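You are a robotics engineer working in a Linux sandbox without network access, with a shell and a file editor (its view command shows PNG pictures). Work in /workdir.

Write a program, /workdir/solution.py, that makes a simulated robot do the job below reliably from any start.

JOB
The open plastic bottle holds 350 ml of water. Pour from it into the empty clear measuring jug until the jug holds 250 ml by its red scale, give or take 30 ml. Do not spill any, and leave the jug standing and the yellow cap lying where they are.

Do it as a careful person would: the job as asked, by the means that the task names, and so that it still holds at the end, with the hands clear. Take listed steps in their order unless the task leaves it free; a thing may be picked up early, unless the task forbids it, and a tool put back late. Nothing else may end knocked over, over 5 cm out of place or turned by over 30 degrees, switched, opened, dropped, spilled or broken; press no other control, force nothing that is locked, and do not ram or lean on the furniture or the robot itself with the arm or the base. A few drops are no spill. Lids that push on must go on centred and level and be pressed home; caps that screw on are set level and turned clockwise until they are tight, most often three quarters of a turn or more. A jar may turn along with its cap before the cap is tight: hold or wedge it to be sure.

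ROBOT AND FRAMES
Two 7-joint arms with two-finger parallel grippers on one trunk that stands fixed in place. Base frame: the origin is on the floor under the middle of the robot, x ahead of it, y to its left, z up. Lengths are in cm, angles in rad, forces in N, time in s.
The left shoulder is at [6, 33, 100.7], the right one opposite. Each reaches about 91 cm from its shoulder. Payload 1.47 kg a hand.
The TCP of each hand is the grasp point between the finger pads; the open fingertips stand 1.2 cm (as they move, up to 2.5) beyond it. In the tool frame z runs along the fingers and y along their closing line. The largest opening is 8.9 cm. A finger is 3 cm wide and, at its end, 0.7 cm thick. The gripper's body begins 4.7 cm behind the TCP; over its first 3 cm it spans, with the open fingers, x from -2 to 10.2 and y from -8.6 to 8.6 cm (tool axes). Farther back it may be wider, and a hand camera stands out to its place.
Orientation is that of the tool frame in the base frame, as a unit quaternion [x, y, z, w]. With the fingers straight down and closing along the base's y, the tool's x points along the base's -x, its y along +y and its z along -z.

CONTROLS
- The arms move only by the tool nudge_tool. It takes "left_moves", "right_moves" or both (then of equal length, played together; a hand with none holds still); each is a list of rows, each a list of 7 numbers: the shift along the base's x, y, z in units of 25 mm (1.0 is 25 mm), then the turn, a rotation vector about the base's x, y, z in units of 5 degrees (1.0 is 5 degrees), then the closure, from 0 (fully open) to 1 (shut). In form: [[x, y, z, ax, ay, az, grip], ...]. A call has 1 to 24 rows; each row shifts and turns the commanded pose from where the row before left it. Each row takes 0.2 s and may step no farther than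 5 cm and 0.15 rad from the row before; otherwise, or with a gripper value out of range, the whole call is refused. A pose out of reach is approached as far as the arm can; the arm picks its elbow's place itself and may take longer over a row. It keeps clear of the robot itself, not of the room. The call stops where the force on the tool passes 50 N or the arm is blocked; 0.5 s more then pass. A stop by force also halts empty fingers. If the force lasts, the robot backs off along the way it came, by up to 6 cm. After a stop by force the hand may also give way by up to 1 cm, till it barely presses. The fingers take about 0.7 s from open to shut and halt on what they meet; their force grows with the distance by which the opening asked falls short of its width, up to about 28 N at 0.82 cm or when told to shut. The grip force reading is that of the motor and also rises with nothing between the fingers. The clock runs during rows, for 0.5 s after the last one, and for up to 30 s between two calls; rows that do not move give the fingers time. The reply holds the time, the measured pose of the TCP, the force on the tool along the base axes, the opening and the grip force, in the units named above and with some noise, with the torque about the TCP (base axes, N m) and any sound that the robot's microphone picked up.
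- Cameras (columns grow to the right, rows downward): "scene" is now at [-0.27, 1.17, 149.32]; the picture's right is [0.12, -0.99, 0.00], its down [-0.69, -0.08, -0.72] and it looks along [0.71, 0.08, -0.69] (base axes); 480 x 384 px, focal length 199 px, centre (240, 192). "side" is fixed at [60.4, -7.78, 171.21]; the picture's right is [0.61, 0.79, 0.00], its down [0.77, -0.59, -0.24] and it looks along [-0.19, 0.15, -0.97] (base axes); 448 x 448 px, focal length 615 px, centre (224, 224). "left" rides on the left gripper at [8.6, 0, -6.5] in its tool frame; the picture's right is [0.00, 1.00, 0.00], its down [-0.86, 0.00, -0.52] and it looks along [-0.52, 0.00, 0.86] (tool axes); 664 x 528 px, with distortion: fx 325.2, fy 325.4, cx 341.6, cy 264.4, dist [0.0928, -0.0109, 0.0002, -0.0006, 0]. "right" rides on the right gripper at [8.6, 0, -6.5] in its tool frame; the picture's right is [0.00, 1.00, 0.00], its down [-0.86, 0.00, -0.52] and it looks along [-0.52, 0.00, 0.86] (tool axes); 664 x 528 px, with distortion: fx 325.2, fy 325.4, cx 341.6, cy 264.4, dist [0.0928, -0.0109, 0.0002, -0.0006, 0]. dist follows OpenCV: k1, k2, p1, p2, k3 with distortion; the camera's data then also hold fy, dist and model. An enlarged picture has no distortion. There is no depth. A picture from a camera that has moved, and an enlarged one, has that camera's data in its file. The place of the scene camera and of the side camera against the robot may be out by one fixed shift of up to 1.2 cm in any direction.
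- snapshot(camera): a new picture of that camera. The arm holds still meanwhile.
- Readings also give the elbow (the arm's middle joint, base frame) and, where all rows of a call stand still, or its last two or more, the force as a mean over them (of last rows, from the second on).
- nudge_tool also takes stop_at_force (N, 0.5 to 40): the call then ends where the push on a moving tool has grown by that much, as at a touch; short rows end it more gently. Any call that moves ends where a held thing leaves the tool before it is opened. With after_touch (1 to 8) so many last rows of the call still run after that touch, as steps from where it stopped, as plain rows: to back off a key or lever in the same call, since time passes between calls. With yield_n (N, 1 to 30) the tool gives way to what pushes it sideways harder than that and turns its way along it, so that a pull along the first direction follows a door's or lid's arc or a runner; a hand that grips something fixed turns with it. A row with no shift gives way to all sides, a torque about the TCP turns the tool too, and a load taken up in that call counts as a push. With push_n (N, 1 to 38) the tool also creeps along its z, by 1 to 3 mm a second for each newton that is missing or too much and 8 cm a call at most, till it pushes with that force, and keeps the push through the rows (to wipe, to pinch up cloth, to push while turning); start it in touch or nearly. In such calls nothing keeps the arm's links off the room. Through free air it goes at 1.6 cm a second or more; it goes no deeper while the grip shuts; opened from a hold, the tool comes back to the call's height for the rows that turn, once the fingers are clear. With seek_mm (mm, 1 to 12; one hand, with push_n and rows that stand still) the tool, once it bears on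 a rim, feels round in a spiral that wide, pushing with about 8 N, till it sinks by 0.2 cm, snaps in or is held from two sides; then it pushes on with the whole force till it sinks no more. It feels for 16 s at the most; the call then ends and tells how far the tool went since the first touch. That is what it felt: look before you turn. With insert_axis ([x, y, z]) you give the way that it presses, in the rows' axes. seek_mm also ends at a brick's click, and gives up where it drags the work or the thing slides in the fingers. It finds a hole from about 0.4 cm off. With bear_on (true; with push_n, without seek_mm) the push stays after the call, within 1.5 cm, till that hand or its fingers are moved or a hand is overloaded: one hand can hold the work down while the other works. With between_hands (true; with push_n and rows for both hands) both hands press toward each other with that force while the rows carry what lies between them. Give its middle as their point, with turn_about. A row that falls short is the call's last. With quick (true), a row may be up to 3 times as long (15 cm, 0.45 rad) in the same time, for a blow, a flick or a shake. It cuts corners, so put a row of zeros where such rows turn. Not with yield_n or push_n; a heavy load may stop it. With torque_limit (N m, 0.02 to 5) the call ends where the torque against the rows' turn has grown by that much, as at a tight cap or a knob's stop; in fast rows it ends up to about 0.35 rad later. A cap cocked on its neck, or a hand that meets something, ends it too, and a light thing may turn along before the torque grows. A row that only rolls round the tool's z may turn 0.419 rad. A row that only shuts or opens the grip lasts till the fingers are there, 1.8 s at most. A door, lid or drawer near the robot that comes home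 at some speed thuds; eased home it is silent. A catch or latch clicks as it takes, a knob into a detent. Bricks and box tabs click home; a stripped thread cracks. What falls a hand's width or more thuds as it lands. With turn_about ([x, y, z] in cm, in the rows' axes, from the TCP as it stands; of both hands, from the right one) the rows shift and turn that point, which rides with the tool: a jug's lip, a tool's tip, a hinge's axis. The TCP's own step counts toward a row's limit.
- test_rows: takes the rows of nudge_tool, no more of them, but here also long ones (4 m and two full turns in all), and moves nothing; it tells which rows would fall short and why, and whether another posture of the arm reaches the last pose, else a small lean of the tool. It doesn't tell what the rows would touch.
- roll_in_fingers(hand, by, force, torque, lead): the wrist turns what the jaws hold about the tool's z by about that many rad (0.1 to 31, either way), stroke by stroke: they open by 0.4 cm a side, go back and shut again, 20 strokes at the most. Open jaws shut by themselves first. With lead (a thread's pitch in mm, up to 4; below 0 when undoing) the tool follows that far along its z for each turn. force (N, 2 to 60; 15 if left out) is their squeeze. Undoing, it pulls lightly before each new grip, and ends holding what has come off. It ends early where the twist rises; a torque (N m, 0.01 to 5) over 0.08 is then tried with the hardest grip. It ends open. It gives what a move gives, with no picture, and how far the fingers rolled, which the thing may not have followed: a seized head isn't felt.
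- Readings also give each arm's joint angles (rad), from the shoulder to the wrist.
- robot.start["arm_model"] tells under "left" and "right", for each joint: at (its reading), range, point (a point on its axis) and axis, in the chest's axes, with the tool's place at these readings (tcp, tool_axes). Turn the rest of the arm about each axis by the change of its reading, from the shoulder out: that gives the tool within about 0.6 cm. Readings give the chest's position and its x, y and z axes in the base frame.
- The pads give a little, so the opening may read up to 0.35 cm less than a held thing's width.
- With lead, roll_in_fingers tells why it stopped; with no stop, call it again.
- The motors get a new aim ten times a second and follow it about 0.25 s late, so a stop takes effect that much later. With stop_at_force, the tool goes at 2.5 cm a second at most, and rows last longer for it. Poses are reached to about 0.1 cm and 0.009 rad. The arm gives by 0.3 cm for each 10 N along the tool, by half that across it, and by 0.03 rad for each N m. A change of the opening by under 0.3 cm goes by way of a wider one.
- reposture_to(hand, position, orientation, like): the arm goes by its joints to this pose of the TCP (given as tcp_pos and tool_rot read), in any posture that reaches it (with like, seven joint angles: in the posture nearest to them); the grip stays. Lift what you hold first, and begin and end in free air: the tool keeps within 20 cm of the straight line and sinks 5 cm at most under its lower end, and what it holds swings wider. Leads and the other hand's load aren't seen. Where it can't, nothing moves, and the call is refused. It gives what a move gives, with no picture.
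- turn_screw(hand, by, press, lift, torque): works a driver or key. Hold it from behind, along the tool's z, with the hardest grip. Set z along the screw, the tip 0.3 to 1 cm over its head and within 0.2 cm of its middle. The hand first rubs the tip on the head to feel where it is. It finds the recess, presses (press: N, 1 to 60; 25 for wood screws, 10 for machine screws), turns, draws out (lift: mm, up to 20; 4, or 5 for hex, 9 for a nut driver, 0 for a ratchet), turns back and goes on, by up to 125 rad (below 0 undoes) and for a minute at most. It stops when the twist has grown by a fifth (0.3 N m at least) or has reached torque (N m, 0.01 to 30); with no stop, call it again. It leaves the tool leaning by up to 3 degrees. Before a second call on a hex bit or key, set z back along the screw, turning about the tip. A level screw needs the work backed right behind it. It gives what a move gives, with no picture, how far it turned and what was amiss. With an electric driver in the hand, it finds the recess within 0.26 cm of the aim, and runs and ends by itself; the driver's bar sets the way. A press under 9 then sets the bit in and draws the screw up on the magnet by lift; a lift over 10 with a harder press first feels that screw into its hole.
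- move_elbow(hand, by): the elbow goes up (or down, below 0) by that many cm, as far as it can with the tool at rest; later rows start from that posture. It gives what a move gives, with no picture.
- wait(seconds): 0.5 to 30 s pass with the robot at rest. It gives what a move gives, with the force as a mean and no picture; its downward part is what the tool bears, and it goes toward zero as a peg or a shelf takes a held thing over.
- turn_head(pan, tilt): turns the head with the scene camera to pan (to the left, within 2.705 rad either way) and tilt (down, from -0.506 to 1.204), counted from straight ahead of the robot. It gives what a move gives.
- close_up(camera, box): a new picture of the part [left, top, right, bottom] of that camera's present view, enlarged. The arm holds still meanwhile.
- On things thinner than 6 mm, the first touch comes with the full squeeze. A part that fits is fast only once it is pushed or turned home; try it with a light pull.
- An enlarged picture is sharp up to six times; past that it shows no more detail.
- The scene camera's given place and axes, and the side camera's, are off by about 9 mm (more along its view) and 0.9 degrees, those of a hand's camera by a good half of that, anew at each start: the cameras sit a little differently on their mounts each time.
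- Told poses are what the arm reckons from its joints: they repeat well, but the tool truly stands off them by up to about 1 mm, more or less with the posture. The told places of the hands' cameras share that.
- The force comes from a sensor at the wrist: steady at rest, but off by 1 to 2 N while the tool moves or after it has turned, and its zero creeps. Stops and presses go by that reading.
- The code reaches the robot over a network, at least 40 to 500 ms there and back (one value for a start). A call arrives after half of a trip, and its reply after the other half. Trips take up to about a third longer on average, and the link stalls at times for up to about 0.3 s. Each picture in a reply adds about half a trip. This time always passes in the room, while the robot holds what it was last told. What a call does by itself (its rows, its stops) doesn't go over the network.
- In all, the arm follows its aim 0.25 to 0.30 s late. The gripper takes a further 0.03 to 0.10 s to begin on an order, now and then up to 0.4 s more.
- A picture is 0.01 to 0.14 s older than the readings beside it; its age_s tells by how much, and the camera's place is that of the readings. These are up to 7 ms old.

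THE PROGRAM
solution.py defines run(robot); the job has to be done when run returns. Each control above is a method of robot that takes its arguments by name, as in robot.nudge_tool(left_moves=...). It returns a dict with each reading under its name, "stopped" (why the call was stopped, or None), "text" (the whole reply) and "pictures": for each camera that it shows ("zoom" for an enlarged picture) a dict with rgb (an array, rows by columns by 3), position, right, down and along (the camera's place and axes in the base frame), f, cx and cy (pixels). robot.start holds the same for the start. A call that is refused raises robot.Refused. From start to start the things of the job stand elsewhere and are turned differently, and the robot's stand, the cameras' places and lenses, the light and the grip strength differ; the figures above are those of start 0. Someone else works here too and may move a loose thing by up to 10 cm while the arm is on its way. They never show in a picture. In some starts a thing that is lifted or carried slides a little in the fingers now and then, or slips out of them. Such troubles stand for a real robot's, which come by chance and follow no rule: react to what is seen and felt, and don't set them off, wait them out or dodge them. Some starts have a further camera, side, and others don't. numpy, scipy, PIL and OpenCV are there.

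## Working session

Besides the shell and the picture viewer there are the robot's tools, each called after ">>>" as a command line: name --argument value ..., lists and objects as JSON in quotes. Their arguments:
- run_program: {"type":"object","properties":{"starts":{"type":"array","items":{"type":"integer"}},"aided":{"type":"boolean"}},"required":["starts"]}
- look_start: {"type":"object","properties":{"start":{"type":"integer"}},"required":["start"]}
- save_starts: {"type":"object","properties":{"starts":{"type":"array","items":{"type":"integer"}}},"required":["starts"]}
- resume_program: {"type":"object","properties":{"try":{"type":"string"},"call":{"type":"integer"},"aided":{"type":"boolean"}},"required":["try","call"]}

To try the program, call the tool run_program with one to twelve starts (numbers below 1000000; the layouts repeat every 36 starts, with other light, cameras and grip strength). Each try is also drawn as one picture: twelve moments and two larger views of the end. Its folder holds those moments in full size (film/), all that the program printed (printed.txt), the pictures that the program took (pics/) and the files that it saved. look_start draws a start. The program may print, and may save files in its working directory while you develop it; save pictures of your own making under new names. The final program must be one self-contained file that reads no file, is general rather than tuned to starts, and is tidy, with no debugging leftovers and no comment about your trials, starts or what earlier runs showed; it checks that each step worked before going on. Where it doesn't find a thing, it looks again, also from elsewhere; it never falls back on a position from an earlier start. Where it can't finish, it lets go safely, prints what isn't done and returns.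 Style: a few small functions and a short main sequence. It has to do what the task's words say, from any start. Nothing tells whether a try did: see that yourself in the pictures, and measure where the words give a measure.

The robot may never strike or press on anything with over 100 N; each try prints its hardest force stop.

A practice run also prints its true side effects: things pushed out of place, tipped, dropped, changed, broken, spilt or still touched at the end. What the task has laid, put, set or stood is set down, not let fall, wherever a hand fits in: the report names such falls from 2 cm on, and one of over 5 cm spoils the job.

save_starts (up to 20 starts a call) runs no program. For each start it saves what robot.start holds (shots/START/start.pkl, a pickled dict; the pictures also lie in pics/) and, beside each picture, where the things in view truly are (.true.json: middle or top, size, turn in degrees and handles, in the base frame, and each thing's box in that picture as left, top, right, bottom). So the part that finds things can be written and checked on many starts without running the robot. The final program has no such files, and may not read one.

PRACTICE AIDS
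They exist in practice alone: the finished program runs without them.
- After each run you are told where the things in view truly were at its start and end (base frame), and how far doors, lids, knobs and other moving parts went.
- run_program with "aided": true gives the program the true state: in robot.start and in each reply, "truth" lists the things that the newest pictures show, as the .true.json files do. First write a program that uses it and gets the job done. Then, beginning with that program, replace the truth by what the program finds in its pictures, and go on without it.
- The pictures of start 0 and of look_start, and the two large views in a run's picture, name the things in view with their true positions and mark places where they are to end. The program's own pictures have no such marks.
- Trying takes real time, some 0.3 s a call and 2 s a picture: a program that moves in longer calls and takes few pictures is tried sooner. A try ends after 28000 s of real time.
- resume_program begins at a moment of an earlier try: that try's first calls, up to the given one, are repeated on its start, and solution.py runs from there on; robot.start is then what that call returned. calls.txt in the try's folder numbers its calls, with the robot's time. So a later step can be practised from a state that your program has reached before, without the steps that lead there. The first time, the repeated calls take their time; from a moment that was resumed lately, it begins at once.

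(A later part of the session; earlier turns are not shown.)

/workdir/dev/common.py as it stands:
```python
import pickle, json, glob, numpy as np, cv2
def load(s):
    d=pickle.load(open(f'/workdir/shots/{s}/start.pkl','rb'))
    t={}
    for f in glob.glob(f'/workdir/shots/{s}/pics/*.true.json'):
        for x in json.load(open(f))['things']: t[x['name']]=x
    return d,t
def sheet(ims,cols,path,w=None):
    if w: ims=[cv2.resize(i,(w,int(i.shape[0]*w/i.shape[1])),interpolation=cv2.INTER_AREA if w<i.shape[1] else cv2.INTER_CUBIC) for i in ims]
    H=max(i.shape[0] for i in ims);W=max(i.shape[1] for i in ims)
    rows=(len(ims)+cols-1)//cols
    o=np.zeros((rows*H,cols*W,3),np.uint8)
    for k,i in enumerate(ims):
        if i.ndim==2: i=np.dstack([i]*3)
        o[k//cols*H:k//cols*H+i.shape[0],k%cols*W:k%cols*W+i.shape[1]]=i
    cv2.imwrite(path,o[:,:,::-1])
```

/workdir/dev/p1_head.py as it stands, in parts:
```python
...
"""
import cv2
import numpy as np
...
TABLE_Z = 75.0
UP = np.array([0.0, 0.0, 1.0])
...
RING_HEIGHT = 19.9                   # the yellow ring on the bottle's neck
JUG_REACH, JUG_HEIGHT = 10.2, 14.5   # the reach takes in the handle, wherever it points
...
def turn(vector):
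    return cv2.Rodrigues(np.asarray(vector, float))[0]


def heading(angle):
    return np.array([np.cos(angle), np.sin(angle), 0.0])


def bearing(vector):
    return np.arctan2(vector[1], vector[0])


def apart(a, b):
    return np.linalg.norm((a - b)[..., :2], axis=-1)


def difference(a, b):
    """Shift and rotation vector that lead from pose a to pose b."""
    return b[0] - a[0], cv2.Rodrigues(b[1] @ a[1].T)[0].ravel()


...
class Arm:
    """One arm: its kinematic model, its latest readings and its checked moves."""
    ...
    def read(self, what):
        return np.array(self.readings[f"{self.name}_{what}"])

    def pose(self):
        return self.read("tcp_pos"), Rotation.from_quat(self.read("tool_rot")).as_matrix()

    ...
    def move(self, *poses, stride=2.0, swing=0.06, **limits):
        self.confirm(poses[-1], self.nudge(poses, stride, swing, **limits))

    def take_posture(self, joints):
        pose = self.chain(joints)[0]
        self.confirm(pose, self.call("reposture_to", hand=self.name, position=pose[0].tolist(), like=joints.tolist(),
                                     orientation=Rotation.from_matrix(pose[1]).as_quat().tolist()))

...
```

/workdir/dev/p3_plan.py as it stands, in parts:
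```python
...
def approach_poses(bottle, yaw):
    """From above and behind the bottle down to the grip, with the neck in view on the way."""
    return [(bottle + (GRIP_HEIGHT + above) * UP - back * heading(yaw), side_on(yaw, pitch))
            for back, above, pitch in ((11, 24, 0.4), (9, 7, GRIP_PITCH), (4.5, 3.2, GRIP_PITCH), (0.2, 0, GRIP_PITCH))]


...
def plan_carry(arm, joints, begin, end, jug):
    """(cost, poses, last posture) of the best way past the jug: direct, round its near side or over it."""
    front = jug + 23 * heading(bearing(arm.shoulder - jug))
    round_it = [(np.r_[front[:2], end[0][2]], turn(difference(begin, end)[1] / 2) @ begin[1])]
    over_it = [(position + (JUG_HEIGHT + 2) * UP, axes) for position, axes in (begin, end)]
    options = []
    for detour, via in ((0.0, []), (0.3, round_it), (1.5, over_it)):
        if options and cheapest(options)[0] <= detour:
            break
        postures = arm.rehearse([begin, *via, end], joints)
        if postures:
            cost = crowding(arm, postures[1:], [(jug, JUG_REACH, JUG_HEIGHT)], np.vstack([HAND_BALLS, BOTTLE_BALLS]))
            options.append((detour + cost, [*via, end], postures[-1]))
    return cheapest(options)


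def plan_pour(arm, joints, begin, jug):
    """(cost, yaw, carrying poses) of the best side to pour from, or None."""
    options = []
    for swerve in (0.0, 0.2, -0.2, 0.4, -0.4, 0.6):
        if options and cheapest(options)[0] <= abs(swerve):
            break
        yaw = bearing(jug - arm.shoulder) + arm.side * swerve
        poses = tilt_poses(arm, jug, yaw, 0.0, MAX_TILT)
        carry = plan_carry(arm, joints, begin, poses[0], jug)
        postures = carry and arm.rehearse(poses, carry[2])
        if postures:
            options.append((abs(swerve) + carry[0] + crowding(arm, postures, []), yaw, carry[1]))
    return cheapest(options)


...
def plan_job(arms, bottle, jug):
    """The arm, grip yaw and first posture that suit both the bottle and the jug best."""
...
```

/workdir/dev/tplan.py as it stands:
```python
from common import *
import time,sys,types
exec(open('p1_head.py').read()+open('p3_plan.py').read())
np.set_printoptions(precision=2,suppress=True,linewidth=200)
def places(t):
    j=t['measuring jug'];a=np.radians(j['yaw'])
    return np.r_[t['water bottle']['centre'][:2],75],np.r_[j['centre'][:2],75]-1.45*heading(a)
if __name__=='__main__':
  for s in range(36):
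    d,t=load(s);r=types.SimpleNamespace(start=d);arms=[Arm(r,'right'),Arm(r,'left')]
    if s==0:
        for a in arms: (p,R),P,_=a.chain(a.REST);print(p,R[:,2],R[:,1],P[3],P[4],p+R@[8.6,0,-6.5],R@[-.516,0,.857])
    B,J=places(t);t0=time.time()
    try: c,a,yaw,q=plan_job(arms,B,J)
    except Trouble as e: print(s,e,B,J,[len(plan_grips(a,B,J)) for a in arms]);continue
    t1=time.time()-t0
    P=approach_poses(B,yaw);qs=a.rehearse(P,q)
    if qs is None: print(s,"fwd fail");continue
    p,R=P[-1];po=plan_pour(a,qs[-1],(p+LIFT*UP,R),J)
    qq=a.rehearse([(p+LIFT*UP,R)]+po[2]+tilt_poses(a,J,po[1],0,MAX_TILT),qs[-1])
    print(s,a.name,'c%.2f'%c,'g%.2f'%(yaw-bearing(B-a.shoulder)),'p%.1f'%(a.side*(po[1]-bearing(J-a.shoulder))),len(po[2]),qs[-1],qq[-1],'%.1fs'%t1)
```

```bash
cd /workdir/dev; python3 - <<'E'
s=open('p3_plan.py').read()
a=s.index("    front = jug + 23");b=s.index("    over_it =")
s=s[:a]+'''    front = bearing(arm.shoulder - jug)
    first, last = (front + bearing(turn(-front * UP) @ (pose[0] - jug)) for pose in (begin, end))
    round_it = [(np.r_[(jug + 24 * heading(first + part * (last - first)))[:2], end[0][2]],
                 turn(part * difference(begin, end)[1]) @ begin[1]) for part in (0.3, 0.7)]
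'''+s[b:]
s=s.replace("<= abs(swerve):","<= 2 * abs(swerve):").replace("options.append((abs(swerve) + carry[0]","options.append((2 * abs(swerve) + carry[0]")
open('p3_plan.py','w').write(s)
E
python3 tplan.py | cut -c1-36 | tail -36 | paste - - -
cat > survey_tail.py <<'E'

import pickle
def project(pic,P):
    d=np.asarray(P,float)-pic['position']
    z=d@pic['along']; x=d@pic['right']/z; y=d@pic['down']/z
    if 'dist' in pic:
        k1,k2,p1,p2,k3=pic['dist']; r=x*x+y*y; g=1+r*(k1+r*(k2+r*k3)); x,y=x*g,y*g
    return np.stack([pic['f']*x+pic['cx'],pic.get('fy',pic['f'])*y+pic['cy']],-1)
def run(robot):
    D={'start':robot.start}
    arms=[Arm(robot,'right'),Arm(robot,'left')]
    def zoom(c,lo,hi):
        uv=project(D[c],[[x,y,z] for x in(lo[0],hi[0]) for y in(lo[1],hi[1]) for z in(lo[2],hi[2])])
        h,w=D[c]['rgb'].shape[:2]
        box=np.clip(np.r_[uv.min(0),uv.max(0)],0,[w,h,w,h]).round().astype(int).tolist()
        try: return robot.close_up(camera=c,box=box)['pictures']['zoom']
        except robot.Refused as e: print(c,box,e)
    def places(o):
        T={t['name']:t for t in o['truth']};D.setdefault('T',{}).update(T);T=D['T']
        j=T['measuring jug'];return np.r_[T['water bottle']['centre'][:2],75],np.r_[j['centre'][:2],75]-1.45*heading(np.radians(j['yaw']))
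    try:
        places(robot.start)
        for a in arms: a.take_posture(a.REST); print(a.read('joint angles'))
        robot.turn_head(pan=-0.05,tilt=0.8)
        for c in('left','right','scene'):
            o=robot.snapshot(camera=c);D[c]=o['pictures'][c];B,J=places(o)
        D['BJ']=B,J
        D['wide']=robot.close_up(camera='scene',box=[int(240-.55*D['scene']['f']),int(192-.42*D['scene']['f']),int(240+.55*D['scene']['f']),int(192+.46*D['scene']['f'])])['pictures']['zoom']
        for c in('left','right','scene'): D['jug_'+c]=zoom(c,J-[8,10,0],J+[8,10,21])
        c,a,yaw,q=plan_job(arms,B,J);a.take_posture(q);print(a.name,q.round(2),a.read('joint angles'))
        D['near']=[]
        for k,p in enumerate(approach_poses(B,yaw)[:3]):
            if k: a.move(p)
            o=robot.snapshot(camera=a.name);B2,J2=places(o);D['near'].append((o['pictures'][a.name],B2,J2,a.pose()))
            if apart(B,B2)>.5 or apart(J,J2)>.5: print('MOVED',k,B2-B,J2-J);break
        print(a.read('joint angles'))
    finally: pickle.dump(D,open('D.pkl','wb'))
E
cat p1_head.py p3_plan.py survey_tail.py > ../solution.py
```

```text
0 right c0.87 g0.25 p-0.0 1 [ 0.3   	1 right c1.93 g-0.50 p0.2 1 [ 1.07  	2 left c1.44 g0.75 p0.0 3 [ 1.29  0.
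3 right c0.32 g0.00 p-0.0 1 [ 0.28  	4 right c0.55 g-0.50 p-0.0 1 [ 0.82 	5 left c0.68 g0.00 p0.0 3 [ 0.88  0.
6 right c0.24 g0.25 p-0.0 1 [-0.01  	7 left c2.17 g0.50 p0.0 3 [ 1.25  0.	8 right c0.57 g-0.50 p-0.0 1 [ 0.93 
9 right c0.93 g-0.50 p0.2 1 [ 0.54  	10 left c1.16 g0.00 p0.2 1 [ 0.42  0	11 right c1.36 g0.00 p0.2 1 [ 0.28  
12 left c0.30 g0.00 p0.0 3 [ 0.68  1	13 left c1.68 g0.00 p0.6 1 [ 0.84  0	14 left c0.45 g0.00 p0.0 3 [ 0.46  0
15 right c0.72 g-0.50 p-0.0 3 [ 1.07	16 left c0.95 g0.00 p0.2 1 [ 0.77  0	17 left c0.39 g0.00 p0.0 3 [ 0.57  0
18 right c1.49 g-0.75 p-0.0 1 [ 1.07	19 left c0.69 g0.25 p0.0 3 [ 0.75  1	20 left c2.56 g0.75 p0.0 3 [ 1.22  1
21 right c0.29 g0.00 p-0.0 1 [-0.03 	22 left c0.42 g0.00 p0.0 3 [ 0.83  0	23 right c0.53 g0.00 p-0.0 3 [ 0.7  
24 left c1.50 g-0.75 p0.0 1 [ 0.44  	25 left c0.55 g0.00 p0.0 3 [ 0.7   0	26 left c0.66 g0.00 p0.0 3 [ 0.76  0
27 left c0.40 g0.00 p0.0 3 [ 0.83  1	28 left c0.50 g0.00 p0.0 3 [ 0.55  0	29 right c0.16 g0.25 p-0.0 1 [ 0.39 
30 left c1.02 g0.50 p0.2 1 [ 1.34  0	31 right c1.13 g0.00 p0.2 1 [ 0.43  	32 left c0.60 g0.00 p0.0 3 [ 0.76  1
33 right c0.33 g0.00 p-0.0 1 [ 0.08 	34 left c0.89 g-0.50 p0.2 1 [ 0.33  	35 left c1.08 g0.00 p0.2 3 [ 0.73  0
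```

>>> run_program --starts '[0,1,2,3,5,7,9,10,11,20,29,30]' --aided true

```text
start 0: the program ran to its end; ended at 17 s after 16 calls; force stops 0; side effects: none; picture: runs/006_start0/film.png
truly, at the start (base frame, cm): water bottle middle [55.4, -10.0, 85.6], turned -2.0 degrees; measuring jug middle [62.2, 7.6, 82.2], turned 38.0 degrees
truly, at the end (base frame, cm): water bottle middle [55.4, -10.0, 85.6], turned -2.0 degrees; measuring jug middle [62.2, 7.6, 82.2], turned 38.0 degrees; lid middle [56.6, -28.2, 75.6], turned -135.0 degrees
[ 0.241 -0.826  0.098  2.091 -0.07   1.45  -2.826]
[ 0.239 -0.829  0.098  2.094 -0.068  1.449 -2.819]
right [ 0.18 -0.37 -0.31  2.61 -1.48 -0.66  0.96] [ 0.194 -0.367 -0.319  2.615 -1.475 -0.658  0.949]
[ 0.269  0.679 -0.105  2.576 -0.503 -1.487  0.009]

start 1: the program ran to its end; ended at 18 s after 16 calls; force stops 0; side effects: none; picture: runs/006_start1/film.png
truly, at the start (base frame, cm): water bottle middle [43.7, 3.4, 85.6], turned -24.0 degrees; measuring jug middle [75.2, 25.6, 82.2], turned -28.0 degrees
truly, at the end (base frame, cm): water bottle middle [43.7, 3.4, 85.6], turned -24.0 degrees; measuring jug middle [75.2, 25.6, 82.2], turned -28.0 degrees; lid middle [52.8, -25.0, 75.6], turned -135.0 degrees
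[ 0.239 -0.827  0.101  2.089 -0.07   1.452 -2.817]
[ 0.237 -0.822  0.098  2.086 -0.066  1.454 -2.826]
right [ 1.17 -0.12  0.33  2.38  1.71 -1.04 -0.97] [ 1.166 -0.12   0.333  2.393  1.705 -1.035 -0.962]
[ 1.134  0.705  0.133  2.468  0.974 -1.447 -0.026]

start 2: the program ran to its end; ended at 16 s after 16 calls; force stops 0; side effects: none; picture: runs/006_start2/film.png
truly, at the start (base frame, cm): water bottle middle [39.0, -5.7, 85.6], turned -59.0 degrees; measuring jug middle [78.4, 13.9, 82.2], turned -118.0 degrees; lid middle [51.1, -8.6, 75.6], turned -135.0 degrees
truly, at the end (base frame, cm): water bottle middle [39.0, -5.7, 85.6], turned -59.0 degrees; measuring jug middle [78.4, 13.9, 82.2], turned -118.0 degrees; lid middle [51.1, -8.6, 75.6], turned -135.0 degrees
[ 0.239 -0.824  0.098  2.086 -0.066  1.456 -2.826]
[ 0.236 -0.826  0.101  2.087 -0.068  1.454 -2.82 ]
left [ 1.32  0.14  0.34  2.1   1.84 -1.34 -0.94] [ 1.278  0.143  0.386  2.103  1.833 -1.34  -0.941]
[ 1.382  0.768  0.108  2.239  1.361 -1.41  -0.15 ]

start 3: the program ran to its end; ended at 14 s after 16 calls; force stops 0; side effects: none; picture: runs/006_start3/film.png
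truly, at the start (base frame, cm): water bottle middle [90.0, -8.7, 85.6], turned 100.0 degrees; measuring jug middle [70.5, 15.3, 82.2], turned 153.0 degrees
truly, at the end (base frame, cm): water bottle middle [90.0, -8.7, 85.6], turned 100.0 degrees; measuring jug middle [70.5, 15.3, 82.2], turned 153.0 degrees; lid middle [73.8, -11.0, 75.6], turned -135.0 degrees
[ 0.236 -0.824  0.101  2.087 -0.066  1.454 -2.819]
[ 0.237 -0.827  0.098  2.093 -0.068  1.45  -2.826]
right [ 0.28  0.48 -0.    1.7   0.   -0.21 -0.  ] [ 0.284  0.48   0.037  1.691  0.202 -0.201 -0.201]
[ 0.209  1.199  0.154  1.246  0.026 -0.663 -0.166]

start 5: the program ran to its end; ended at 15 s after 16 calls; force stops 0; side effects: none; picture: runs/006_start5/film.png
truly, at the start (base frame, cm): water bottle middle [46.5, -16.3, 85.6], turned 25.0 degrees; measuring jug middle [77.9, 8.3, 82.2], turned 158.0 degrees
truly, at the end (base frame, cm): water bottle middle [46.5, -16.3, 85.6], turned 25.0 degrees; measuring jug middle [77.9, 8.3, 82.2], turned 158.0 degrees; lid middle [56.2, -13.8, 75.6], turned -135.0 degrees
[ 0.236 -0.822  0.098  2.086 -0.066  1.456 -2.829]
[ 0.239 -0.827  0.096  2.093 -0.065  1.45  -2.824]
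left [ 0.88 -0.25  0.    2.63  0.   -0.4  -0.  ] [ 0.897 -0.253 -0.009  2.625  0.021 -0.398 -0.021]
[ 8.870e-01  7.330e-01  3.000e-03  2.340e+00  1.000e-02 -1.292e+00
 -2.000e-03]

start 7: the program ran to its end; ended at 14 s after 16 calls; force stops 0; side effects: none; picture: runs/006_start7/film.png
truly, at the start (base frame, cm): water bottle middle [38.2, -11.0, 85.6], turned 22.0 degrees; measuring jug middle [62.3, 9.5, 82.2], turned 170.0 degrees
truly, at the end (base frame, cm): water bottle middle [38.2, -11.0, 85.6], turned 22.0 degrees; measuring jug middle [62.3, 9.5, 82.2], turned 170.0 degrees; lid middle [49.3, -13.9, 75.6], turned -135.0 degrees
[ 0.236 -0.826  0.101  2.089 -0.068  1.452 -2.819]
[ 0.239 -0.826  0.099  2.091 -0.068  1.454 -2.82 ]
left [ 1.34 -0.06  0.29  2.33  1.68 -1.03 -0.98] [ 1.246 -0.063  0.389  2.33   1.679 -1.021 -0.972]
[ 1.264  0.723  0.15   2.395  0.949 -1.422 -0.087]

start 9: the program ran to its end; ended at 17 s after 16 calls; force stops 0; side effects: none; picture: runs/006_start9/film.png
truly, at the start (base frame, cm): water bottle middle [63.6, -20.8, 85.6], turned -152.0 degrees; measuring jug middle [71.2, 27.5, 82.2], turned 42.0 degrees; lid middle [52.3, -16.9, 75.6], turned -135.0 degrees
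truly, at the end (base frame, cm): water bottle middle [63.6, -20.8, 85.6], turned -152.0 degrees; measuring jug middle [71.2, 27.5, 82.2], turned 42.0 degrees; lid middle [52.3, -16.9, 75.6], turned -135.0 degrees
[ 0.243 -0.826  0.096  2.089 -0.072  1.452 -2.824]
[ 0.239 -0.829  0.101  2.093 -0.07   1.45  -2.819]
right [ 0.62  0.05  0.22  2.19  1.63 -1.   -1.01] [ 0.487  0.054  0.36   2.192  1.63  -1.004 -1.012]
[ 0.487  0.777  0.161  2.236  0.92  -1.374 -0.182]

start 10: the program ran to its end; ended at 23 s after 16 calls; force stops 0; side effects: none; picture: runs/006_start10/film.png
truly, at the start (base frame, cm): water bottle middle [64.5, 6.8, 85.6], turned 102.0 degrees; measuring jug middle [80.0, -18.7, 82.2], turned 37.0 degrees
truly, at the end (base frame, cm): water bottle middle [64.5, 6.8, 85.6], turned 102.0 degrees; measuring jug middle [80.0, -18.7, 82.2], turned 37.0 degrees; lid middle [63.3, -28.6, 75.6], turned -135.0 degrees
[ 0.241 -0.824  0.098  2.087 -0.072  1.454 -2.822]
[ 0.243 -0.827  0.099  2.093 -0.07   1.447 -2.82 ]
left [ 0.42 -0.24 -0.    2.62 -0.   -0.4   0.  ] [ 0.41  -0.241  0.009  2.616 -0.005 -0.403  0.005]
[ 0.4    0.737  0.019  2.328 -0.005 -1.286 -0.012]

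start 11: the program ran to its end; ended at 15 s after 16 calls; force stops 0; side effects: none; picture: runs/006_start11/film.png
truly, at the start (base frame, cm): water bottle middle [89.0, -8.7, 85.6], turned 165.0 degrees; measuring jug middle [84.4, 11.9, 82.2], turned -82.0 degrees
truly, at the end (base frame, cm): water bottle middle [89.0, -8.7, 85.6], turned 165.0 degrees; measuring jug middle [84.4, 11.9, 82.2], turned -82.0 degrees; lid middle [70.4, -20.9, 75.6], turned -135.0 degrees
[ 0.243 -0.826  0.096  2.091 -0.066  1.45  -2.82 ]
[ 0.237 -0.824  0.099  2.087 -0.068  1.454 -2.82 ]
right [ 0.28  0.45  0.    1.75 -0.   -0.22  0.  ] [ 0.265  0.45   0.063  1.737  0.202 -0.218 -0.211]
[ 0.199  1.171  0.169  1.309  0.019 -0.693 -0.168]

start 20: the program ran to its end; ended at 20 s after 16 calls; force stops 0; side effects: none; picture: runs/006_start20/film.png
truly, at the start (base frame, cm): water bottle middle [51.7, -10.7, 85.6], turned -104.0 degrees; measuring jug middle [62.9, -0.9, 82.2], turned 125.0 degrees
truly, at the end (base frame, cm): water bottle middle [51.7, -10.7, 85.6], turned -104.0 degrees; measuring jug middle [62.9, -0.9, 82.2], turned 125.0 degrees; lid middle [65.8, -19.0, 75.6], turned -135.0 degrees
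[ 0.236 -0.829  0.103  2.093 -0.07   1.45  -2.819]
[ 0.239 -0.826  0.099  2.089 -0.068  1.452 -2.819]
left [ 1.25  0.46  0.14  1.61  1.79 -1.24 -1.16] [ 1.243  0.456  0.154  1.62   1.778 -1.246 -1.15 ]
[ 1.246  0.955  0.002  1.723  1.36  -1.23  -0.463]

start 29: the program ran to its end; ended at 17 s after 16 calls; force stops 0; side effects: none; picture: runs/006_start29/film.png
truly, at the start (base frame, cm): water bottle middle [58.1, 0.6, 85.6], turned 85.0 degrees; measuring jug middle [75.3, 12.3, 82.2], turned -103.0 degrees
truly, at the end (base frame, cm): water bottle middle [58.1, 0.6, 85.6], turned 85.0 degrees; measuring jug middle [75.3, 12.3, 82.2], turned -103.0 degrees; lid middle [67.5, -30.0, 75.6], turned -90.0 degrees
[ 0.241 -0.824  0.096  2.091 -0.066  1.45  -2.822]
[ 0.243 -0.824  0.096  2.089 -0.066  1.45  -2.822]
right [ 0.27 -0.13 -0.16  2.41 -1.31 -0.66  0.9 ] [ 0.293 -0.127 -0.178  2.416 -1.309 -0.654  0.899]
[ 0.372  0.731 -0.03   2.339 -0.48  -1.307  0.049]

start 30: the program ran to its end; ended at 15 s after 16 calls; force stops 0; side effects: none; picture: runs/006_start30/film.png
truly, at the start (base frame, cm): water bottle middle [35.5, -14.8, 85.6], turned -143.0 degrees; measuring jug middle [88.6, 3.1, 82.2], turned -85.0 degrees
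truly, at the end (base frame, cm): water bottle middle [35.5, -14.8, 85.6], turned -143.0 degrees; measuring jug middle [88.6, 3.1, 82.2], turned -85.0 degrees; lid middle [55.9, -20.6, 75.6], turned -135.0 degrees
[ 0.239 -0.826  0.098  2.091 -0.066  1.452 -2.826]
[ 0.241 -0.827  0.096  2.091 -0.066  1.45  -2.82 ]
left [ 1.43 -0.02  0.27  2.28  1.66 -1.02 -0.99] [ 1.297 -0.023  0.393  2.281  1.662 -1.012 -0.983]
[ 1.342  0.744  0.136  2.334  0.944 -1.4   -0.113]
```

```bash
cd /workdir/dev; sed -i "s/; print(a.read('joint angles'))//; s/;print(a.name,q.round(2),a.read('joint angles'))//; /^        print(a.read('joint angles'))/d" survey_tail.py; cat p1_head.py p3_plan.py survey_tail.py > ../solution.py; python3 -c "
from common import *
ims=[]
for s in (9,20,29):
    D=pickle.load(open(f'../runs/006_start{s}/D.pkl','rb'))
    ims+=[D[k]['rgb'] for k in('wide','left','right','jug_scene')]+[D['near'][0][0]['rgb'],D['near'][2][0]['rgb']]
sheet(ims,6,'/tmp/a.png',330)"
```

```text
(no output)
```

View /tmp/a.png

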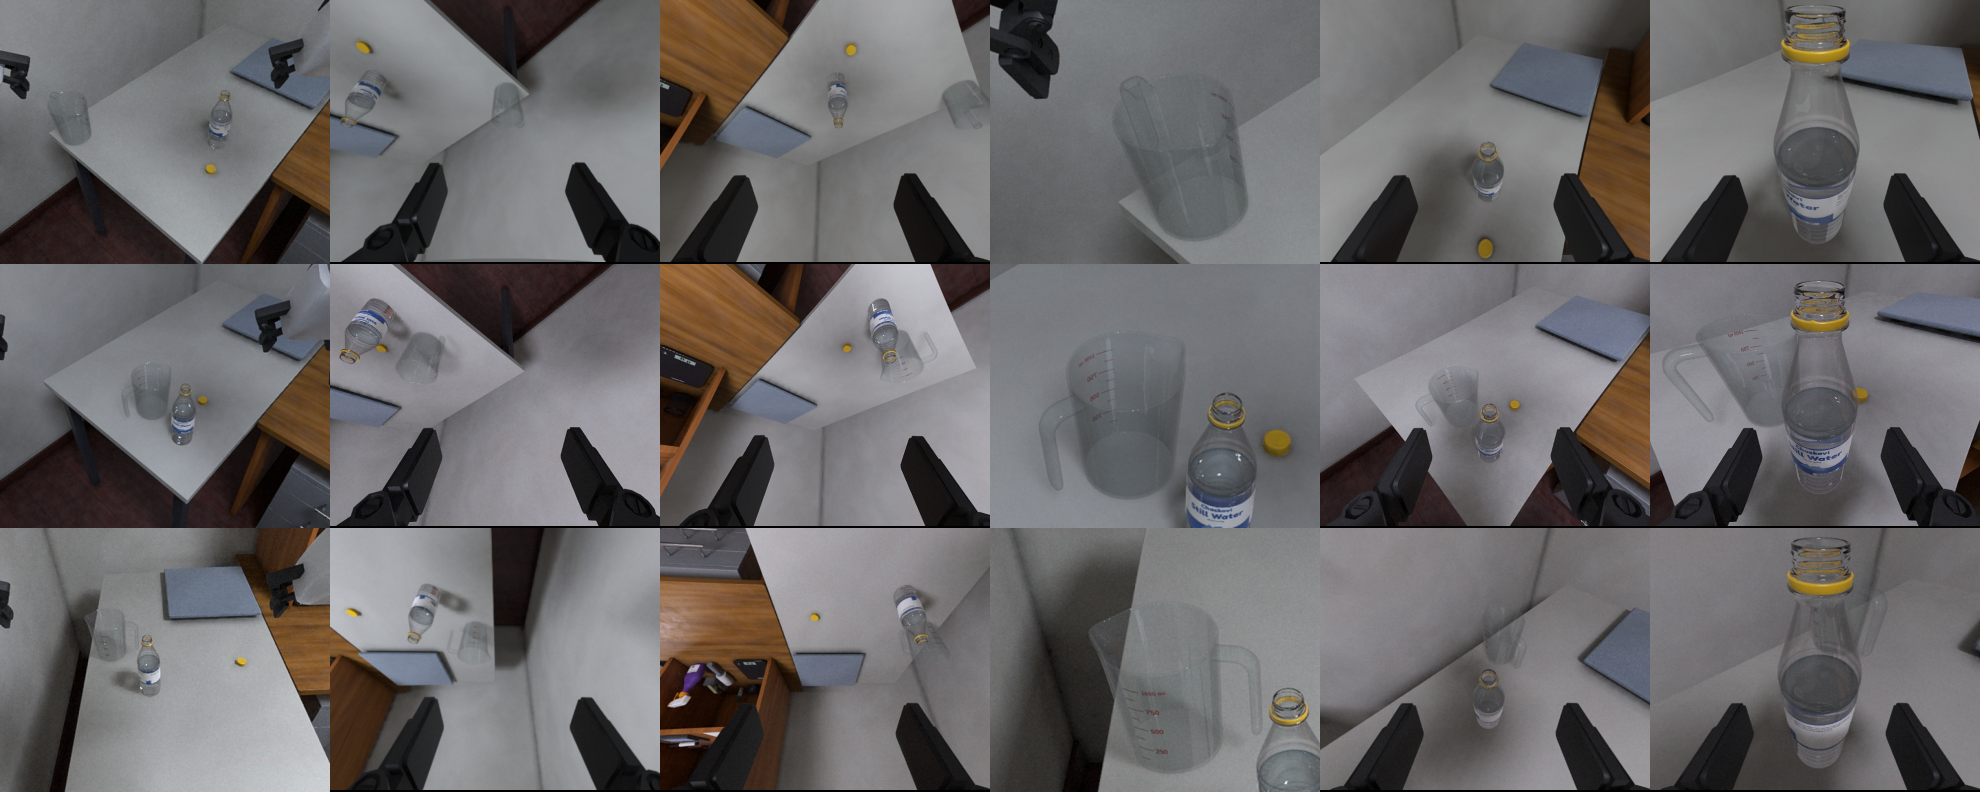

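>>> run_program --starts '[40,42,44,48,49,50,51,52,53,55,57,67]' --aided true

```text
start 40: the program ran to its end; ended at 17 s after 16 calls; force stops 0; side effects: none; picture: runs/007_start40/film.png
truly, at the start (base frame, cm): water bottle middle [54.6, -6.4, 85.6], turned 68.0 degrees; measuring jug middle [72.9, 9.8, 82.2], turned -18.0 degrees
truly, at the end (base frame, cm): water bottle middle [54.6, -6.4, 85.6], turned 68.0 degrees; measuring jug middle [72.9, 9.8, 82.2], turned -18.0 degrees; lid middle [60.6, -18.2, 75.6], turned -135.0 degrees

start 42: the program ran to its end; ended at 14 s after 16 calls; force stops 0; side effects: none; picture: runs/007_start42/film.png
truly, at the start (base frame, cm): water bottle middle [73.7, -19.5, 85.6], turned -113.0 degrees; measuring jug middle [87.0, -8.2, 82.2], turned -41.0 degrees; lid middle [54.5, -23.3, 75.6], turned -135.0 degrees
truly, at the end (base frame, cm): water bottle middle [73.7, -19.5, 85.6], turned -113.0 degrees; measuring jug middle [87.0, -8.2, 82.2], turned -41.0 degrees; lid middle [54.5, -23.3, 75.6], turned -135.0 degrees

start 44: the program ran to its end; ended at 17 s after 16 calls; force stops 0; side effects: none; picture: runs/007_start44/film.png
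truly, at the start (base frame, cm): water bottle middle [55.9, 0.9, 85.6], turned 77.0 degrees; measuring jug middle [73.4, 21.2, 82.2], turned 129.0 degrees
truly, at the end (base frame, cm): water bottle middle [55.9, 0.9, 85.6], turned 77.0 degrees; measuring jug middle [73.4, 21.2, 82.2], turned 129.0 degrees; lid middle [78.2, -6.6, 75.6], turned -135.0 degrees

start 48: the program ran to its end; ended at 14 s after 16 calls; force stops 0; side effects: none; picture: runs/007_start48/film.png
truly, at the start (base frame, cm): water bottle middle [63.2, -12.9, 85.6], turned 39.0 degrees; measuring jug middle [80.6, 7.9, 82.2], turned 142.0 degrees
truly, at the end (base frame, cm): water bottle middle [63.2, -12.9, 85.6], turned 39.0 degrees; measuring jug middle [80.6, 7.9, 82.2], turned 142.0 degrees; lid middle [49.9, -7.4, 75.6], turned -135.0 degrees

start 49: the program ran to its end; ended at 16 s after 16 calls; force stops 0; side effects: none; picture: runs/007_start49/film.png
truly, at the start (base frame, cm): water bottle middle [50.3, -16.8, 85.6], turned 5.0 degrees; measuring jug middle [75.6, 22.1, 82.2], turned -26.0 degrees
truly, at the end (base frame, cm): water bottle middle [50.3, -16.8, 85.6], turned 5.0 degrees; measuring jug middle [75.6, 22.1, 82.2], turned -26.0 degrees; lid middle [61.1, -23.8, 75.6], turned -135.0 degrees

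start 50: the program ran to its end; ended at 22 s after 16 calls; force stops 0; side effects: none; picture: runs/007_start50/film.png
truly, at the start (base frame, cm): water bottle middle [63.3, 4.9, 85.6], turned 143.0 degrees; measuring jug middle [89.6, 13.3, 82.2], turned -90.0 degrees
truly, at the end (base frame, cm): water bottle middle [63.3, 4.9, 85.6], turned 143.0 degrees; measuring jug middle [89.6, 13.3, 82.2], turned -90.0 degrees; lid middle [62.2, -19.8, 75.6], turned -135.0 degrees

start 51: the program ran to its end; ended at 13 s after 16 calls; force stops 0; side effects: none; picture: runs/007_start51/film.png
truly, at the start (base frame, cm): water bottle middle [48.4, 6.4, 85.6], turned 50.0 degrees; measuring jug middle [82.5, -9.3, 82.2], turned -7.0 degrees
truly, at the end (base frame, cm): water bottle middle [48.4, 6.4, 85.6], turned 50.0 degrees; measuring jug middle [82.5, -9.3, 82.2], turned -7.0 degrees; lid middle [59.9, -24.5, 75.6], turned -135.0 degrees

start 52: the program ran to its end; ended at 18 s after 16 calls; force stops 0; side effects: none; picture: runs/007_start52/film.png
truly, at the start (base frame, cm): water bottle middle [50.4, -9.8, 85.6], turned -60.0 degrees; measuring jug middle [83.5, -11.8, 82.2], turned 15.0 degrees
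truly, at the end (base frame, cm): water bottle middle [50.4, -9.8, 85.6], turned -60.0 degrees; measuring jug middle [83.5, -11.8, 82.2], turned 15.0 degrees; lid middle [71.5, -22.0, 75.6], turned -135.0 degrees

start 53: the program ran to its end; ended at 15 s after 16 calls; force stops 0; side effects: none; picture: runs/007_start53/film.png
truly, at the start (base frame, cm): water bottle middle [58.3, -0.5, 85.6], turned 140.0 degrees; measuring jug middle [85.4, 6.5, 82.2], turned 81.0 degrees; lid middle [62.2, -12.7, 75.6], turned -135.0 degrees
truly, at the end (base frame, cm): water bottle middle [58.3, -0.5, 85.6], turned 140.0 degrees; measuring jug middle [85.4, 6.5, 82.2], turned 81.0 degrees; lid middle [62.2, -12.7, 75.6], turned -135.0 degrees

start 55: the program ran to its end; ended at 18 s after 16 calls; force stops 0; side effects: none; picture: runs/007_start55/film.png
truly, at the start (base frame, cm): water bottle middle [71.3, -4.0, 85.6], turned 167.0 degrees; measuring jug middle [85.2, 5.1, 82.2], turned 110.0 degrees
truly, at the end (base frame, cm): water bottle middle [71.3, -4.0, 85.6], turned 167.0 degrees; measuring jug middle [85.2, 5.1, 82.2], turned 110.0 degrees; lid middle [61.0, -11.4, 75.6], turned -135.0 degrees

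start 57: the program ran to its end; ended at 20 s after 16 calls; force stops 0; side effects: none; picture: runs/007_start57/film.png
truly, at the start (base frame, cm): water bottle middle [69.9, -34.7, 85.6], turned 103.0 degrees; measuring jug middle [88.2, -3.6, 82.2], turned 58.0 degrees
truly, at the end (base frame, cm): water bottle middle [69.9, -34.7, 85.6], turned 103.0 degrees; measuring jug middle [88.2, -3.6, 82.2], turned 58.0 degrees; lid middle [65.5, -26.4, 75.6], turned -135.0 degrees

start 67: the program ran to its end; ended at 15 s after 16 calls; force stops 0; side effects: none; picture: runs/007_start67/film.png
truly, at the start (base frame, cm): water bottle middle [71.0, -2.8, 85.6], turned -44.0 degrees; measuring jug middle [78.7, 20.0, 82.2], turned -43.0 degrees
truly, at the end (base frame, cm): water bottle middle [71.0, -2.8, 85.6], turned -44.0 degrees; measuring jug middle [78.7, 20.0, 82.2], turned -43.0 degrees; lid middle [72.5, -19.4, 75.6], turned -135.0 degrees
```

```bash
cd /workdir/dev; cat > p2_see.py <<'E'
# ---------------------------------------------------------------- seeing

def project(picture, points):
    """Pixel (column, row) of points of the base frame."""
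    local = (points - picture["position"]) @ np.column_stack([picture[k] for k in ("right", "down", "along")])
    flat = local[..., :2] / np.maximum(local[..., 2:], 1.0)
    if "dist" in picture:
        square = np.minimum((flat ** 2).sum(-1, keepdims=True), 3.0)
        flat = flat * (1 + square * (picture["dist"][0] + square * picture["dist"][1]))
    return flat * [picture["f"], picture.get("fy", picture["f"])] + [picture["cx"], picture["cy"]]


def pixels_per_cm(picture, points):
    return picture["f"] / np.maximum((points - picture["position"]) @ picture["along"], 1.0)


def sample(image, pixels):
    return map_coordinates(image, [pixels[..., 1], pixels[..., 0]], order=1, cval=np.nan)


def darkness(picture):
    return -np.log(picture["rgb"].mean(2) + 8)


def yellowness(picture):
    red, green, blue = np.moveaxis(picture["rgb"].astype(float), 2, 0)
    return np.maximum(green - blue - 0.5 * abs(red - green), 0) / (green + 40)


# A thing is known by a truncated cone (radius and height of both ends) that stands out
# in one measure of colour by a contrast between faint and strong.
Shape = namedtuple("Shape", "name lower upper measure faint strong")
JUG = Shape("jug", (5.0, 0.05), (6.0, JUG_HEIGHT), darkness, 0.05, 0.5)
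RING = Shape("bottle", (1.58, RING_HEIGHT - 0.25), (1.5, RING_HEIGHT + 0.25), yellowness, 0.15, 5.0)


def on_circle(feet, angles, radius, height):
    """Points at these angles on a circle above each foot."""
    return feet[:, None] + np.stack(np.broadcast_arrays(radius * np.cos(angles), radius * np.sin(angles), height), -1)


def outline(shape, feet, eye):
    """The curves that bound the shape at each foot as seen from the eye, its inside to their left."""
    (r0, h0), (r1, h1) = shape.lower, shape.upper
    sight = eye - feet
    near = bearing(sight.T)[:, None]
    flank = np.arccos(np.clip((r0 + max(r1 - r0, 0) * sight[:, 2] / (h1 - h0)) / apart(eye, feet), 0, 0.9))[:, None]
    arc, line = np.linspace(-1, 1, 13), np.linspace(0, 1, 9 if h1 - h0 > r0 else 2)
    rise = r0 + line * (r1 - r0), h0 + line * (h1 - h0)
    return [on_circle(feet, near + flank * arc, r0, h0),
            on_circle(feet, near + flank, *rise),
            on_circle(feet, near + np.pi + (np.pi - flank) * arc, r1, h1),
            on_circle(feet, near - flank * arc, r1 - 0.1, h1),
            on_circle(feet, near - flank, *rise)[:, ::-1]]


def contrast(picture, image, curves, reach):
    """By how much the image is higher left of each piece of the curves than right of it, reach cm away."""
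    pixels = project(picture, curves)
    middle, along = (pixels[:, 1:] + pixels[:, :-1]) / 2, np.diff(pixels, axis=1)
    left = along[..., ::-1] * [1, -1] / (np.linalg.norm(along, axis=-1, keepdims=True) + 1e-9)
    left *= np.maximum(reach * pixels_per_cm(picture, curves[:, :1]), 1.5)[..., None]
    return np.nan_to_num(sample(image, middle + left) - sample(image, middle - left))


def likeness(picture, shape, feet, reach):
    """How well (-1 to 1) the picture shows the shape standing at each foot, to within reach cm."""
    blur = max(0.5 * reach * np.median(pixels_per_cm(picture, feet)), 0.9)
    image = cv2.GaussianBlur(shape.measure(picture), (0, 0), blur)
    steps = np.hstack([contrast(picture, image, curves, reach) for curves in outline(shape, feet, picture["position"])])
    return np.mean(steps / np.hypot(steps, shape.faint) / (1 + (steps / shape.strong) ** 2), axis=1)


def lattice(*ticks):
    return np.stack(np.meshgrid(*ticks, indexing="ij"), -1)


def fit(picture, shape, foot, span, depth=0.0):
    """(foot, likeness) of the best match within span cm: on the table, or up to depth cm off it along the view."""
    sight = foot + shape.lower[1] * UP - picture["position"]
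    axes = np.array([[1, 0, 0], [0, 1, 0], sight / np.linalg.norm(sight)])
    for step in (0.4, 0.12, 0.03):
        across = np.arange(-round(span / step), round(span / step) + 1) * step
        feet = foot + lattice(across, across, across[abs(across) <= depth]).reshape(-1, 3) @ axes
        scores = likeness(picture, shape, feet, max(step, 0.1))
        foot, span = feet[scores.argmax()], 2 * step
    return foot, scores.max()


def search(pictures, shape):
    """The place on the table where the pictures, though slightly out of register, best agree on the shape."""
    step = 0.5 if shape is RING else 1.0
    feet = lattice(np.arange(22, 108, step), np.arange(-50, 45, step), [TABLE_Z])[:, :, 0]
    total = 0
    for picture in pictures:
        scores = likeness(picture, shape, feet.reshape(-1, 3), 0.7 * step).reshape(feet.shape[:2])
        total = total + maximum_filter(scores, int(4 / step) + 1) + 0.2 * scores
    search.total=total;search.feet=feet
    return feet.reshape(-1, 3)[total.argmax()]


E
sed -i 's/^import cv2$/from collections import namedtuple\n\nimport cv2/' p1_head.py
cat > tsee.py <<'E'
from common import *
import time,sys
exec(open('p1_head.py').read()+open('p2_see.py').read())
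np.set_printoptions(precision=1,suppress=True,linewidth=200,floatmode='fixed',sign=' ')
if __name__=='__main__':
 for f in sorted(glob.glob('../runs/00[67]_*/D.pkl')):
    D=pickle.load(open(f,'rb'));B,J=D['BJ'];out=[f.split('start')[1][:-6]]
    for sh,T in((RING,B),(JUG,J)):
        t0=time.time();p=search([D[k] for k in('wide','left','right')],sh);t1=time.time()-t0
        out+=['|','%.1f'%apart(p,T),'%.2f/%.2f'%(search.total[apart(search.feet,T)<4].max(),search.total[apart(search.feet,T)>8].max())]
    for c in('scene','left','right'):
        p,s=fit(D['jug_'+c],JUG,J,5);out+=[(p-J)[:2],'%.2f'%s]
    out+=['|']
    for pic,B2,_,_ in D['near']:
        p,s=fit(pic,RING,B2,2,2);out+=[p-B2,'%.2f'%s]
    print(*out,flush=True)
 print(t1)
E
time python3 tsee.py
```

```text
0 | 0.8 1.74/0.44 | 0.3 2.40/1.36 [-0.1  0.2] 0.71 [-0.7 -0.1] 0.64 [ 0.9  1.2] 0.62 | [-0.2 -0.5  0.8] 0.61 [ 0.7  0.1 -0.3] 0.60 [-0.2 -0.7  0.2] 0.61
1 | 0.7 1.92/0.41 | 0.3 2.23/1.31 [-1.6 -1.4] 0.53 [ 1.0 -1.0] 0.57 [ 0.5  0.7] 0.63 | [-0.2 -0.2  0.8] 0.66 [ 0.4 -0.1 -0.1] 0.66 [ 1.5  0.3 -0.5] 0.78
10 | 0.5 1.94/0.41 | 0.5 2.29/1.22 [ 0.6 -0.1] 0.65 [ 0.3 -0.6] 0.49 [ 1.2 -0.0] 0.61 | [-0.3  0.6  0.9] 0.69 [-0.4  0.7  0.6] 0.67 [ 2.2 -0.9 -0.3] 0.61
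11 | 1.0 1.57/0.38 | 0.4 2.30/1.19 [-0.7 -0.8] 0.53 [-0.3 -0.3] 0.62 [ 1.4  0.1] 0.63 | [-0.4  0.0  0.8] 0.49 [ 0.2  0.0 -0.1] 0.60 [-0.2 -0.2  0.2] 0.76
2 | 0.7 1.34/0.40 | 0.8 2.26/1.23 [ 0.3  0.7] 0.64 [-0.8  0.2] 0.59 [ 0.7  1.0] 0.63 | [-0.3  0.2  1.8] 0.62 [ 0.2  0.2  0.3] 0.69 [ 1.2  0.1 -0.2] 0.77
20 | 1.2 1.84/0.36 | 2.1 2.09/1.44 [ 0.1  2.7] 0.63 [ 1.1 -0.1] 0.65 [ 0.1  1.0] 0.50 | [ 0.1  0.2  0.1] 0.63 [ 0.6  0.1 -0.4] 0.65 [ 1.9  0.0 -0.9] 0.70
29 | 0.6 1.76/0.43 | 0.5 1.88/1.38 [-1.1  1.0] 0.43 [ 0.4 -0.1] 0.58 [ 0.6  0.2] 0.47 | [-0.8 -0.5  1.0] 0.44 [ 0.4  0.3 -0.5] 0.59 [ 0.6  0.6 -0.4] 0.70
3 | 1.4 1.34/0.33 | 0.4 2.13/1.24 [ 0.6  0.9] 0.60 [ 0.9  0.1] 0.62 [-1.2 -1.0] 0.51 | [ 0.3  0.3  0.8] 0.47 [-0.0  0.2  0.6] 0.65 [ 1.7  0.7 -0.1] 0.70
30 | 0.2 0.91/0.36 | 0.8 2.24/1.25 [ 1.3 -1.1] 0.53 [ 0.8 -0.1] 0.57 [ 1.1 -0.3] 0.62 | [-0.4  0.5 -0.0] 0.63 [-0.1  0.3 -0.4] 0.65 [-0.5  0.5 -0.2] 0.64
5 | 0.2 1.06/0.35 | 0.3 2.05/1.38 [-0.6  0.7] 0.60 [-0.0 -0.6] 0.59 [ 0.4 -0.2] 0.61 | [ 0.1  0.6  0.5] 0.59 [ 0.7  0.0 -0.6] 0.55 [ 0.1  0.5 -0.2] 0.68
7 | 0.3 0.98/0.37 | 0.4 2.34/1.30 [ 0.2 -0.5] 0.65 [ 1.1 -0.2] 0.60 [-0.1  0.4] 0.62 | [-1.7  0.7  2.7] 0.59 [-0.3 -0.1 -0.1] 0.63 [-0.6  0.1  0.2] 0.71
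9 | 1.4 1.57/0.35 | 0.5 2.16/1.37 [-0.3 -0.7] 0.44 [ 0.1  0.6] 0.59 [ 0.7 -0.3] 0.58 | [-0.9  0.8  1.2] 0.62 [-0.2  0.4  0.1] 0.62 [-0.4  0.4  0.3] 0.78
40 | 0.7 1.81/0.36 | 0.5 2.31/1.40 [ 0.2 -0.6] 0.66 [ 2.7 -0.1] 0.58 [-0.4 -0.5] 0.56 | [-0.6  0.0  1.2] 0.67 [-0.2  1.0  0.2] 0.62 [-0.1  0.7  0.5] 0.76
42 | 0.5 1.53/0.39 | 0.3 2.24/1.21 [-0.1  1.4] 0.60 [-0.6  0.5] 0.63 [ 0.0 -0.3] 0.58 | [-0.5  0.3  0.5] 0.49 [ 0.2  0.8 -0.4] 0.58 [ 0.4  0.9 -0.5] 0.65
44 | 1.0 1.79/0.39 | 1.7 1.98/1.17 [-1.3 -1.6] 0.54 [ 0.4  0.3] 0.61 [-0.8 -0.3] 0.54 | [ 0.2 -0.1  0.7] 0.69 [ 0.2  0.1  0.4] 0.68 [ 2.0  0.4 -0.2] 0.74
48 | 0.7 1.63/0.38 | 1.3 1.88/1.31 [-1.2 -2.4] 0.58 [-0.3  0.5] 0.58 [ 0.8 -0.9] 0.59 | [-0.2 -0.2  0.7] 0.59 [ 0.1 -0.4  0.1] 0.62 [-0.1 -0.2  0.2] 0.68
49 | 0.4 1.10/0.37 | 0.4 2.33/1.57 [ 0.4  1.1] 0.63 [-0.7  0.4] 0.59 [-1.9 -0.4] 0.51 | [-0.3 -0.1  0.2] 0.47 [-0.1 -0.1 -0.1] 0.56 [-0.5  0.4  0.2] 0.63
50 | 1.1 1.94/0.38 | 0.5 2.29/1.35 [ 1.4  0.2] 0.59 [ 1.4 -0.6] 0.53 [-1.2 -0.1] 0.57 | [ 0.3  0.5  0.5] 0.63 [ 0.6  0.4 -0.1] 0.66 [ 0.6  0.4 -0.0] 0.74
51 | 0.6 1.79/0.39 | 0.9 2.38/1.18 [ 0.6 -0.4] 0.63 [ 0.6 -0.3] 0.66 [-0.3  0.3] 0.60 | [ 0.1 -0.2  1.3] 0.64 [ 0.7 -0.1  0.5] 0.65 [ 0.5 -0.1  0.7] 0.80
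52 | 0.9 1.87/0.42 | 0.8 2.36/1.25 [ 1.0 -1.6] 0.60 [ 0.9 -0.8] 0.58 [-0.2  0.1] 0.67 | [ 0.4  0.9 -0.0] 0.64 [ 0.5  0.8 -0.4] 0.66 [ 0.5  0.7 -0.5] 0.70
53 | 2.0 1.65/0.41 | 1.1 1.96/1.25 [ 3.4 -3.9] 0.52 [-0.4 -0.8] 0.64 [ 0.5 -0.2] 0.62 | [-0.3  0.8  1.5] 0.67 [-0.8  0.9  1.3] 0.68 [ 0.0  0.3  0.9] 0.69
55 | 0.6 1.87/0.42 | 0.4 1.92/1.31 [-1.7  0.3] 0.54 [ 1.6  0.1] 0.59 [-0.2 -0.4] 0.43 | [-1.2 -0.0  1.2] 0.62 [-0.2 -0.3 -0.4] 0.64 [ 0.0 -0.3 -0.4] 0.70
57 | 1.3 1.23/0.44 | 0.5 2.33/1.15 [ 0.4 -0.7] 0.63 [-0.0  0.2] 0.67 [ 0.3 -0.0] 0.62 | [-0.3 -0.1  0.8] 0.60 [-0.2 -0.1  0.1] 0.68 [-0.1 -0.1 -0.1] 0.75
67 | 0.6 1.70/0.35 | 0.4 2.21/1.29 [ 1.1  1.2] 0.65 [-0.3  0.2] 0.59 [ 0.2 -0.8] 0.64 | [-0.9  0.4  1.1] 0.54 [-0.3  0.6  0.3] 0.64 [-0.6  0.5  0.4] 0.75
0.44584083557128906
real	1m2.244s
user	0m56.973s
sys	0m3.503s
```

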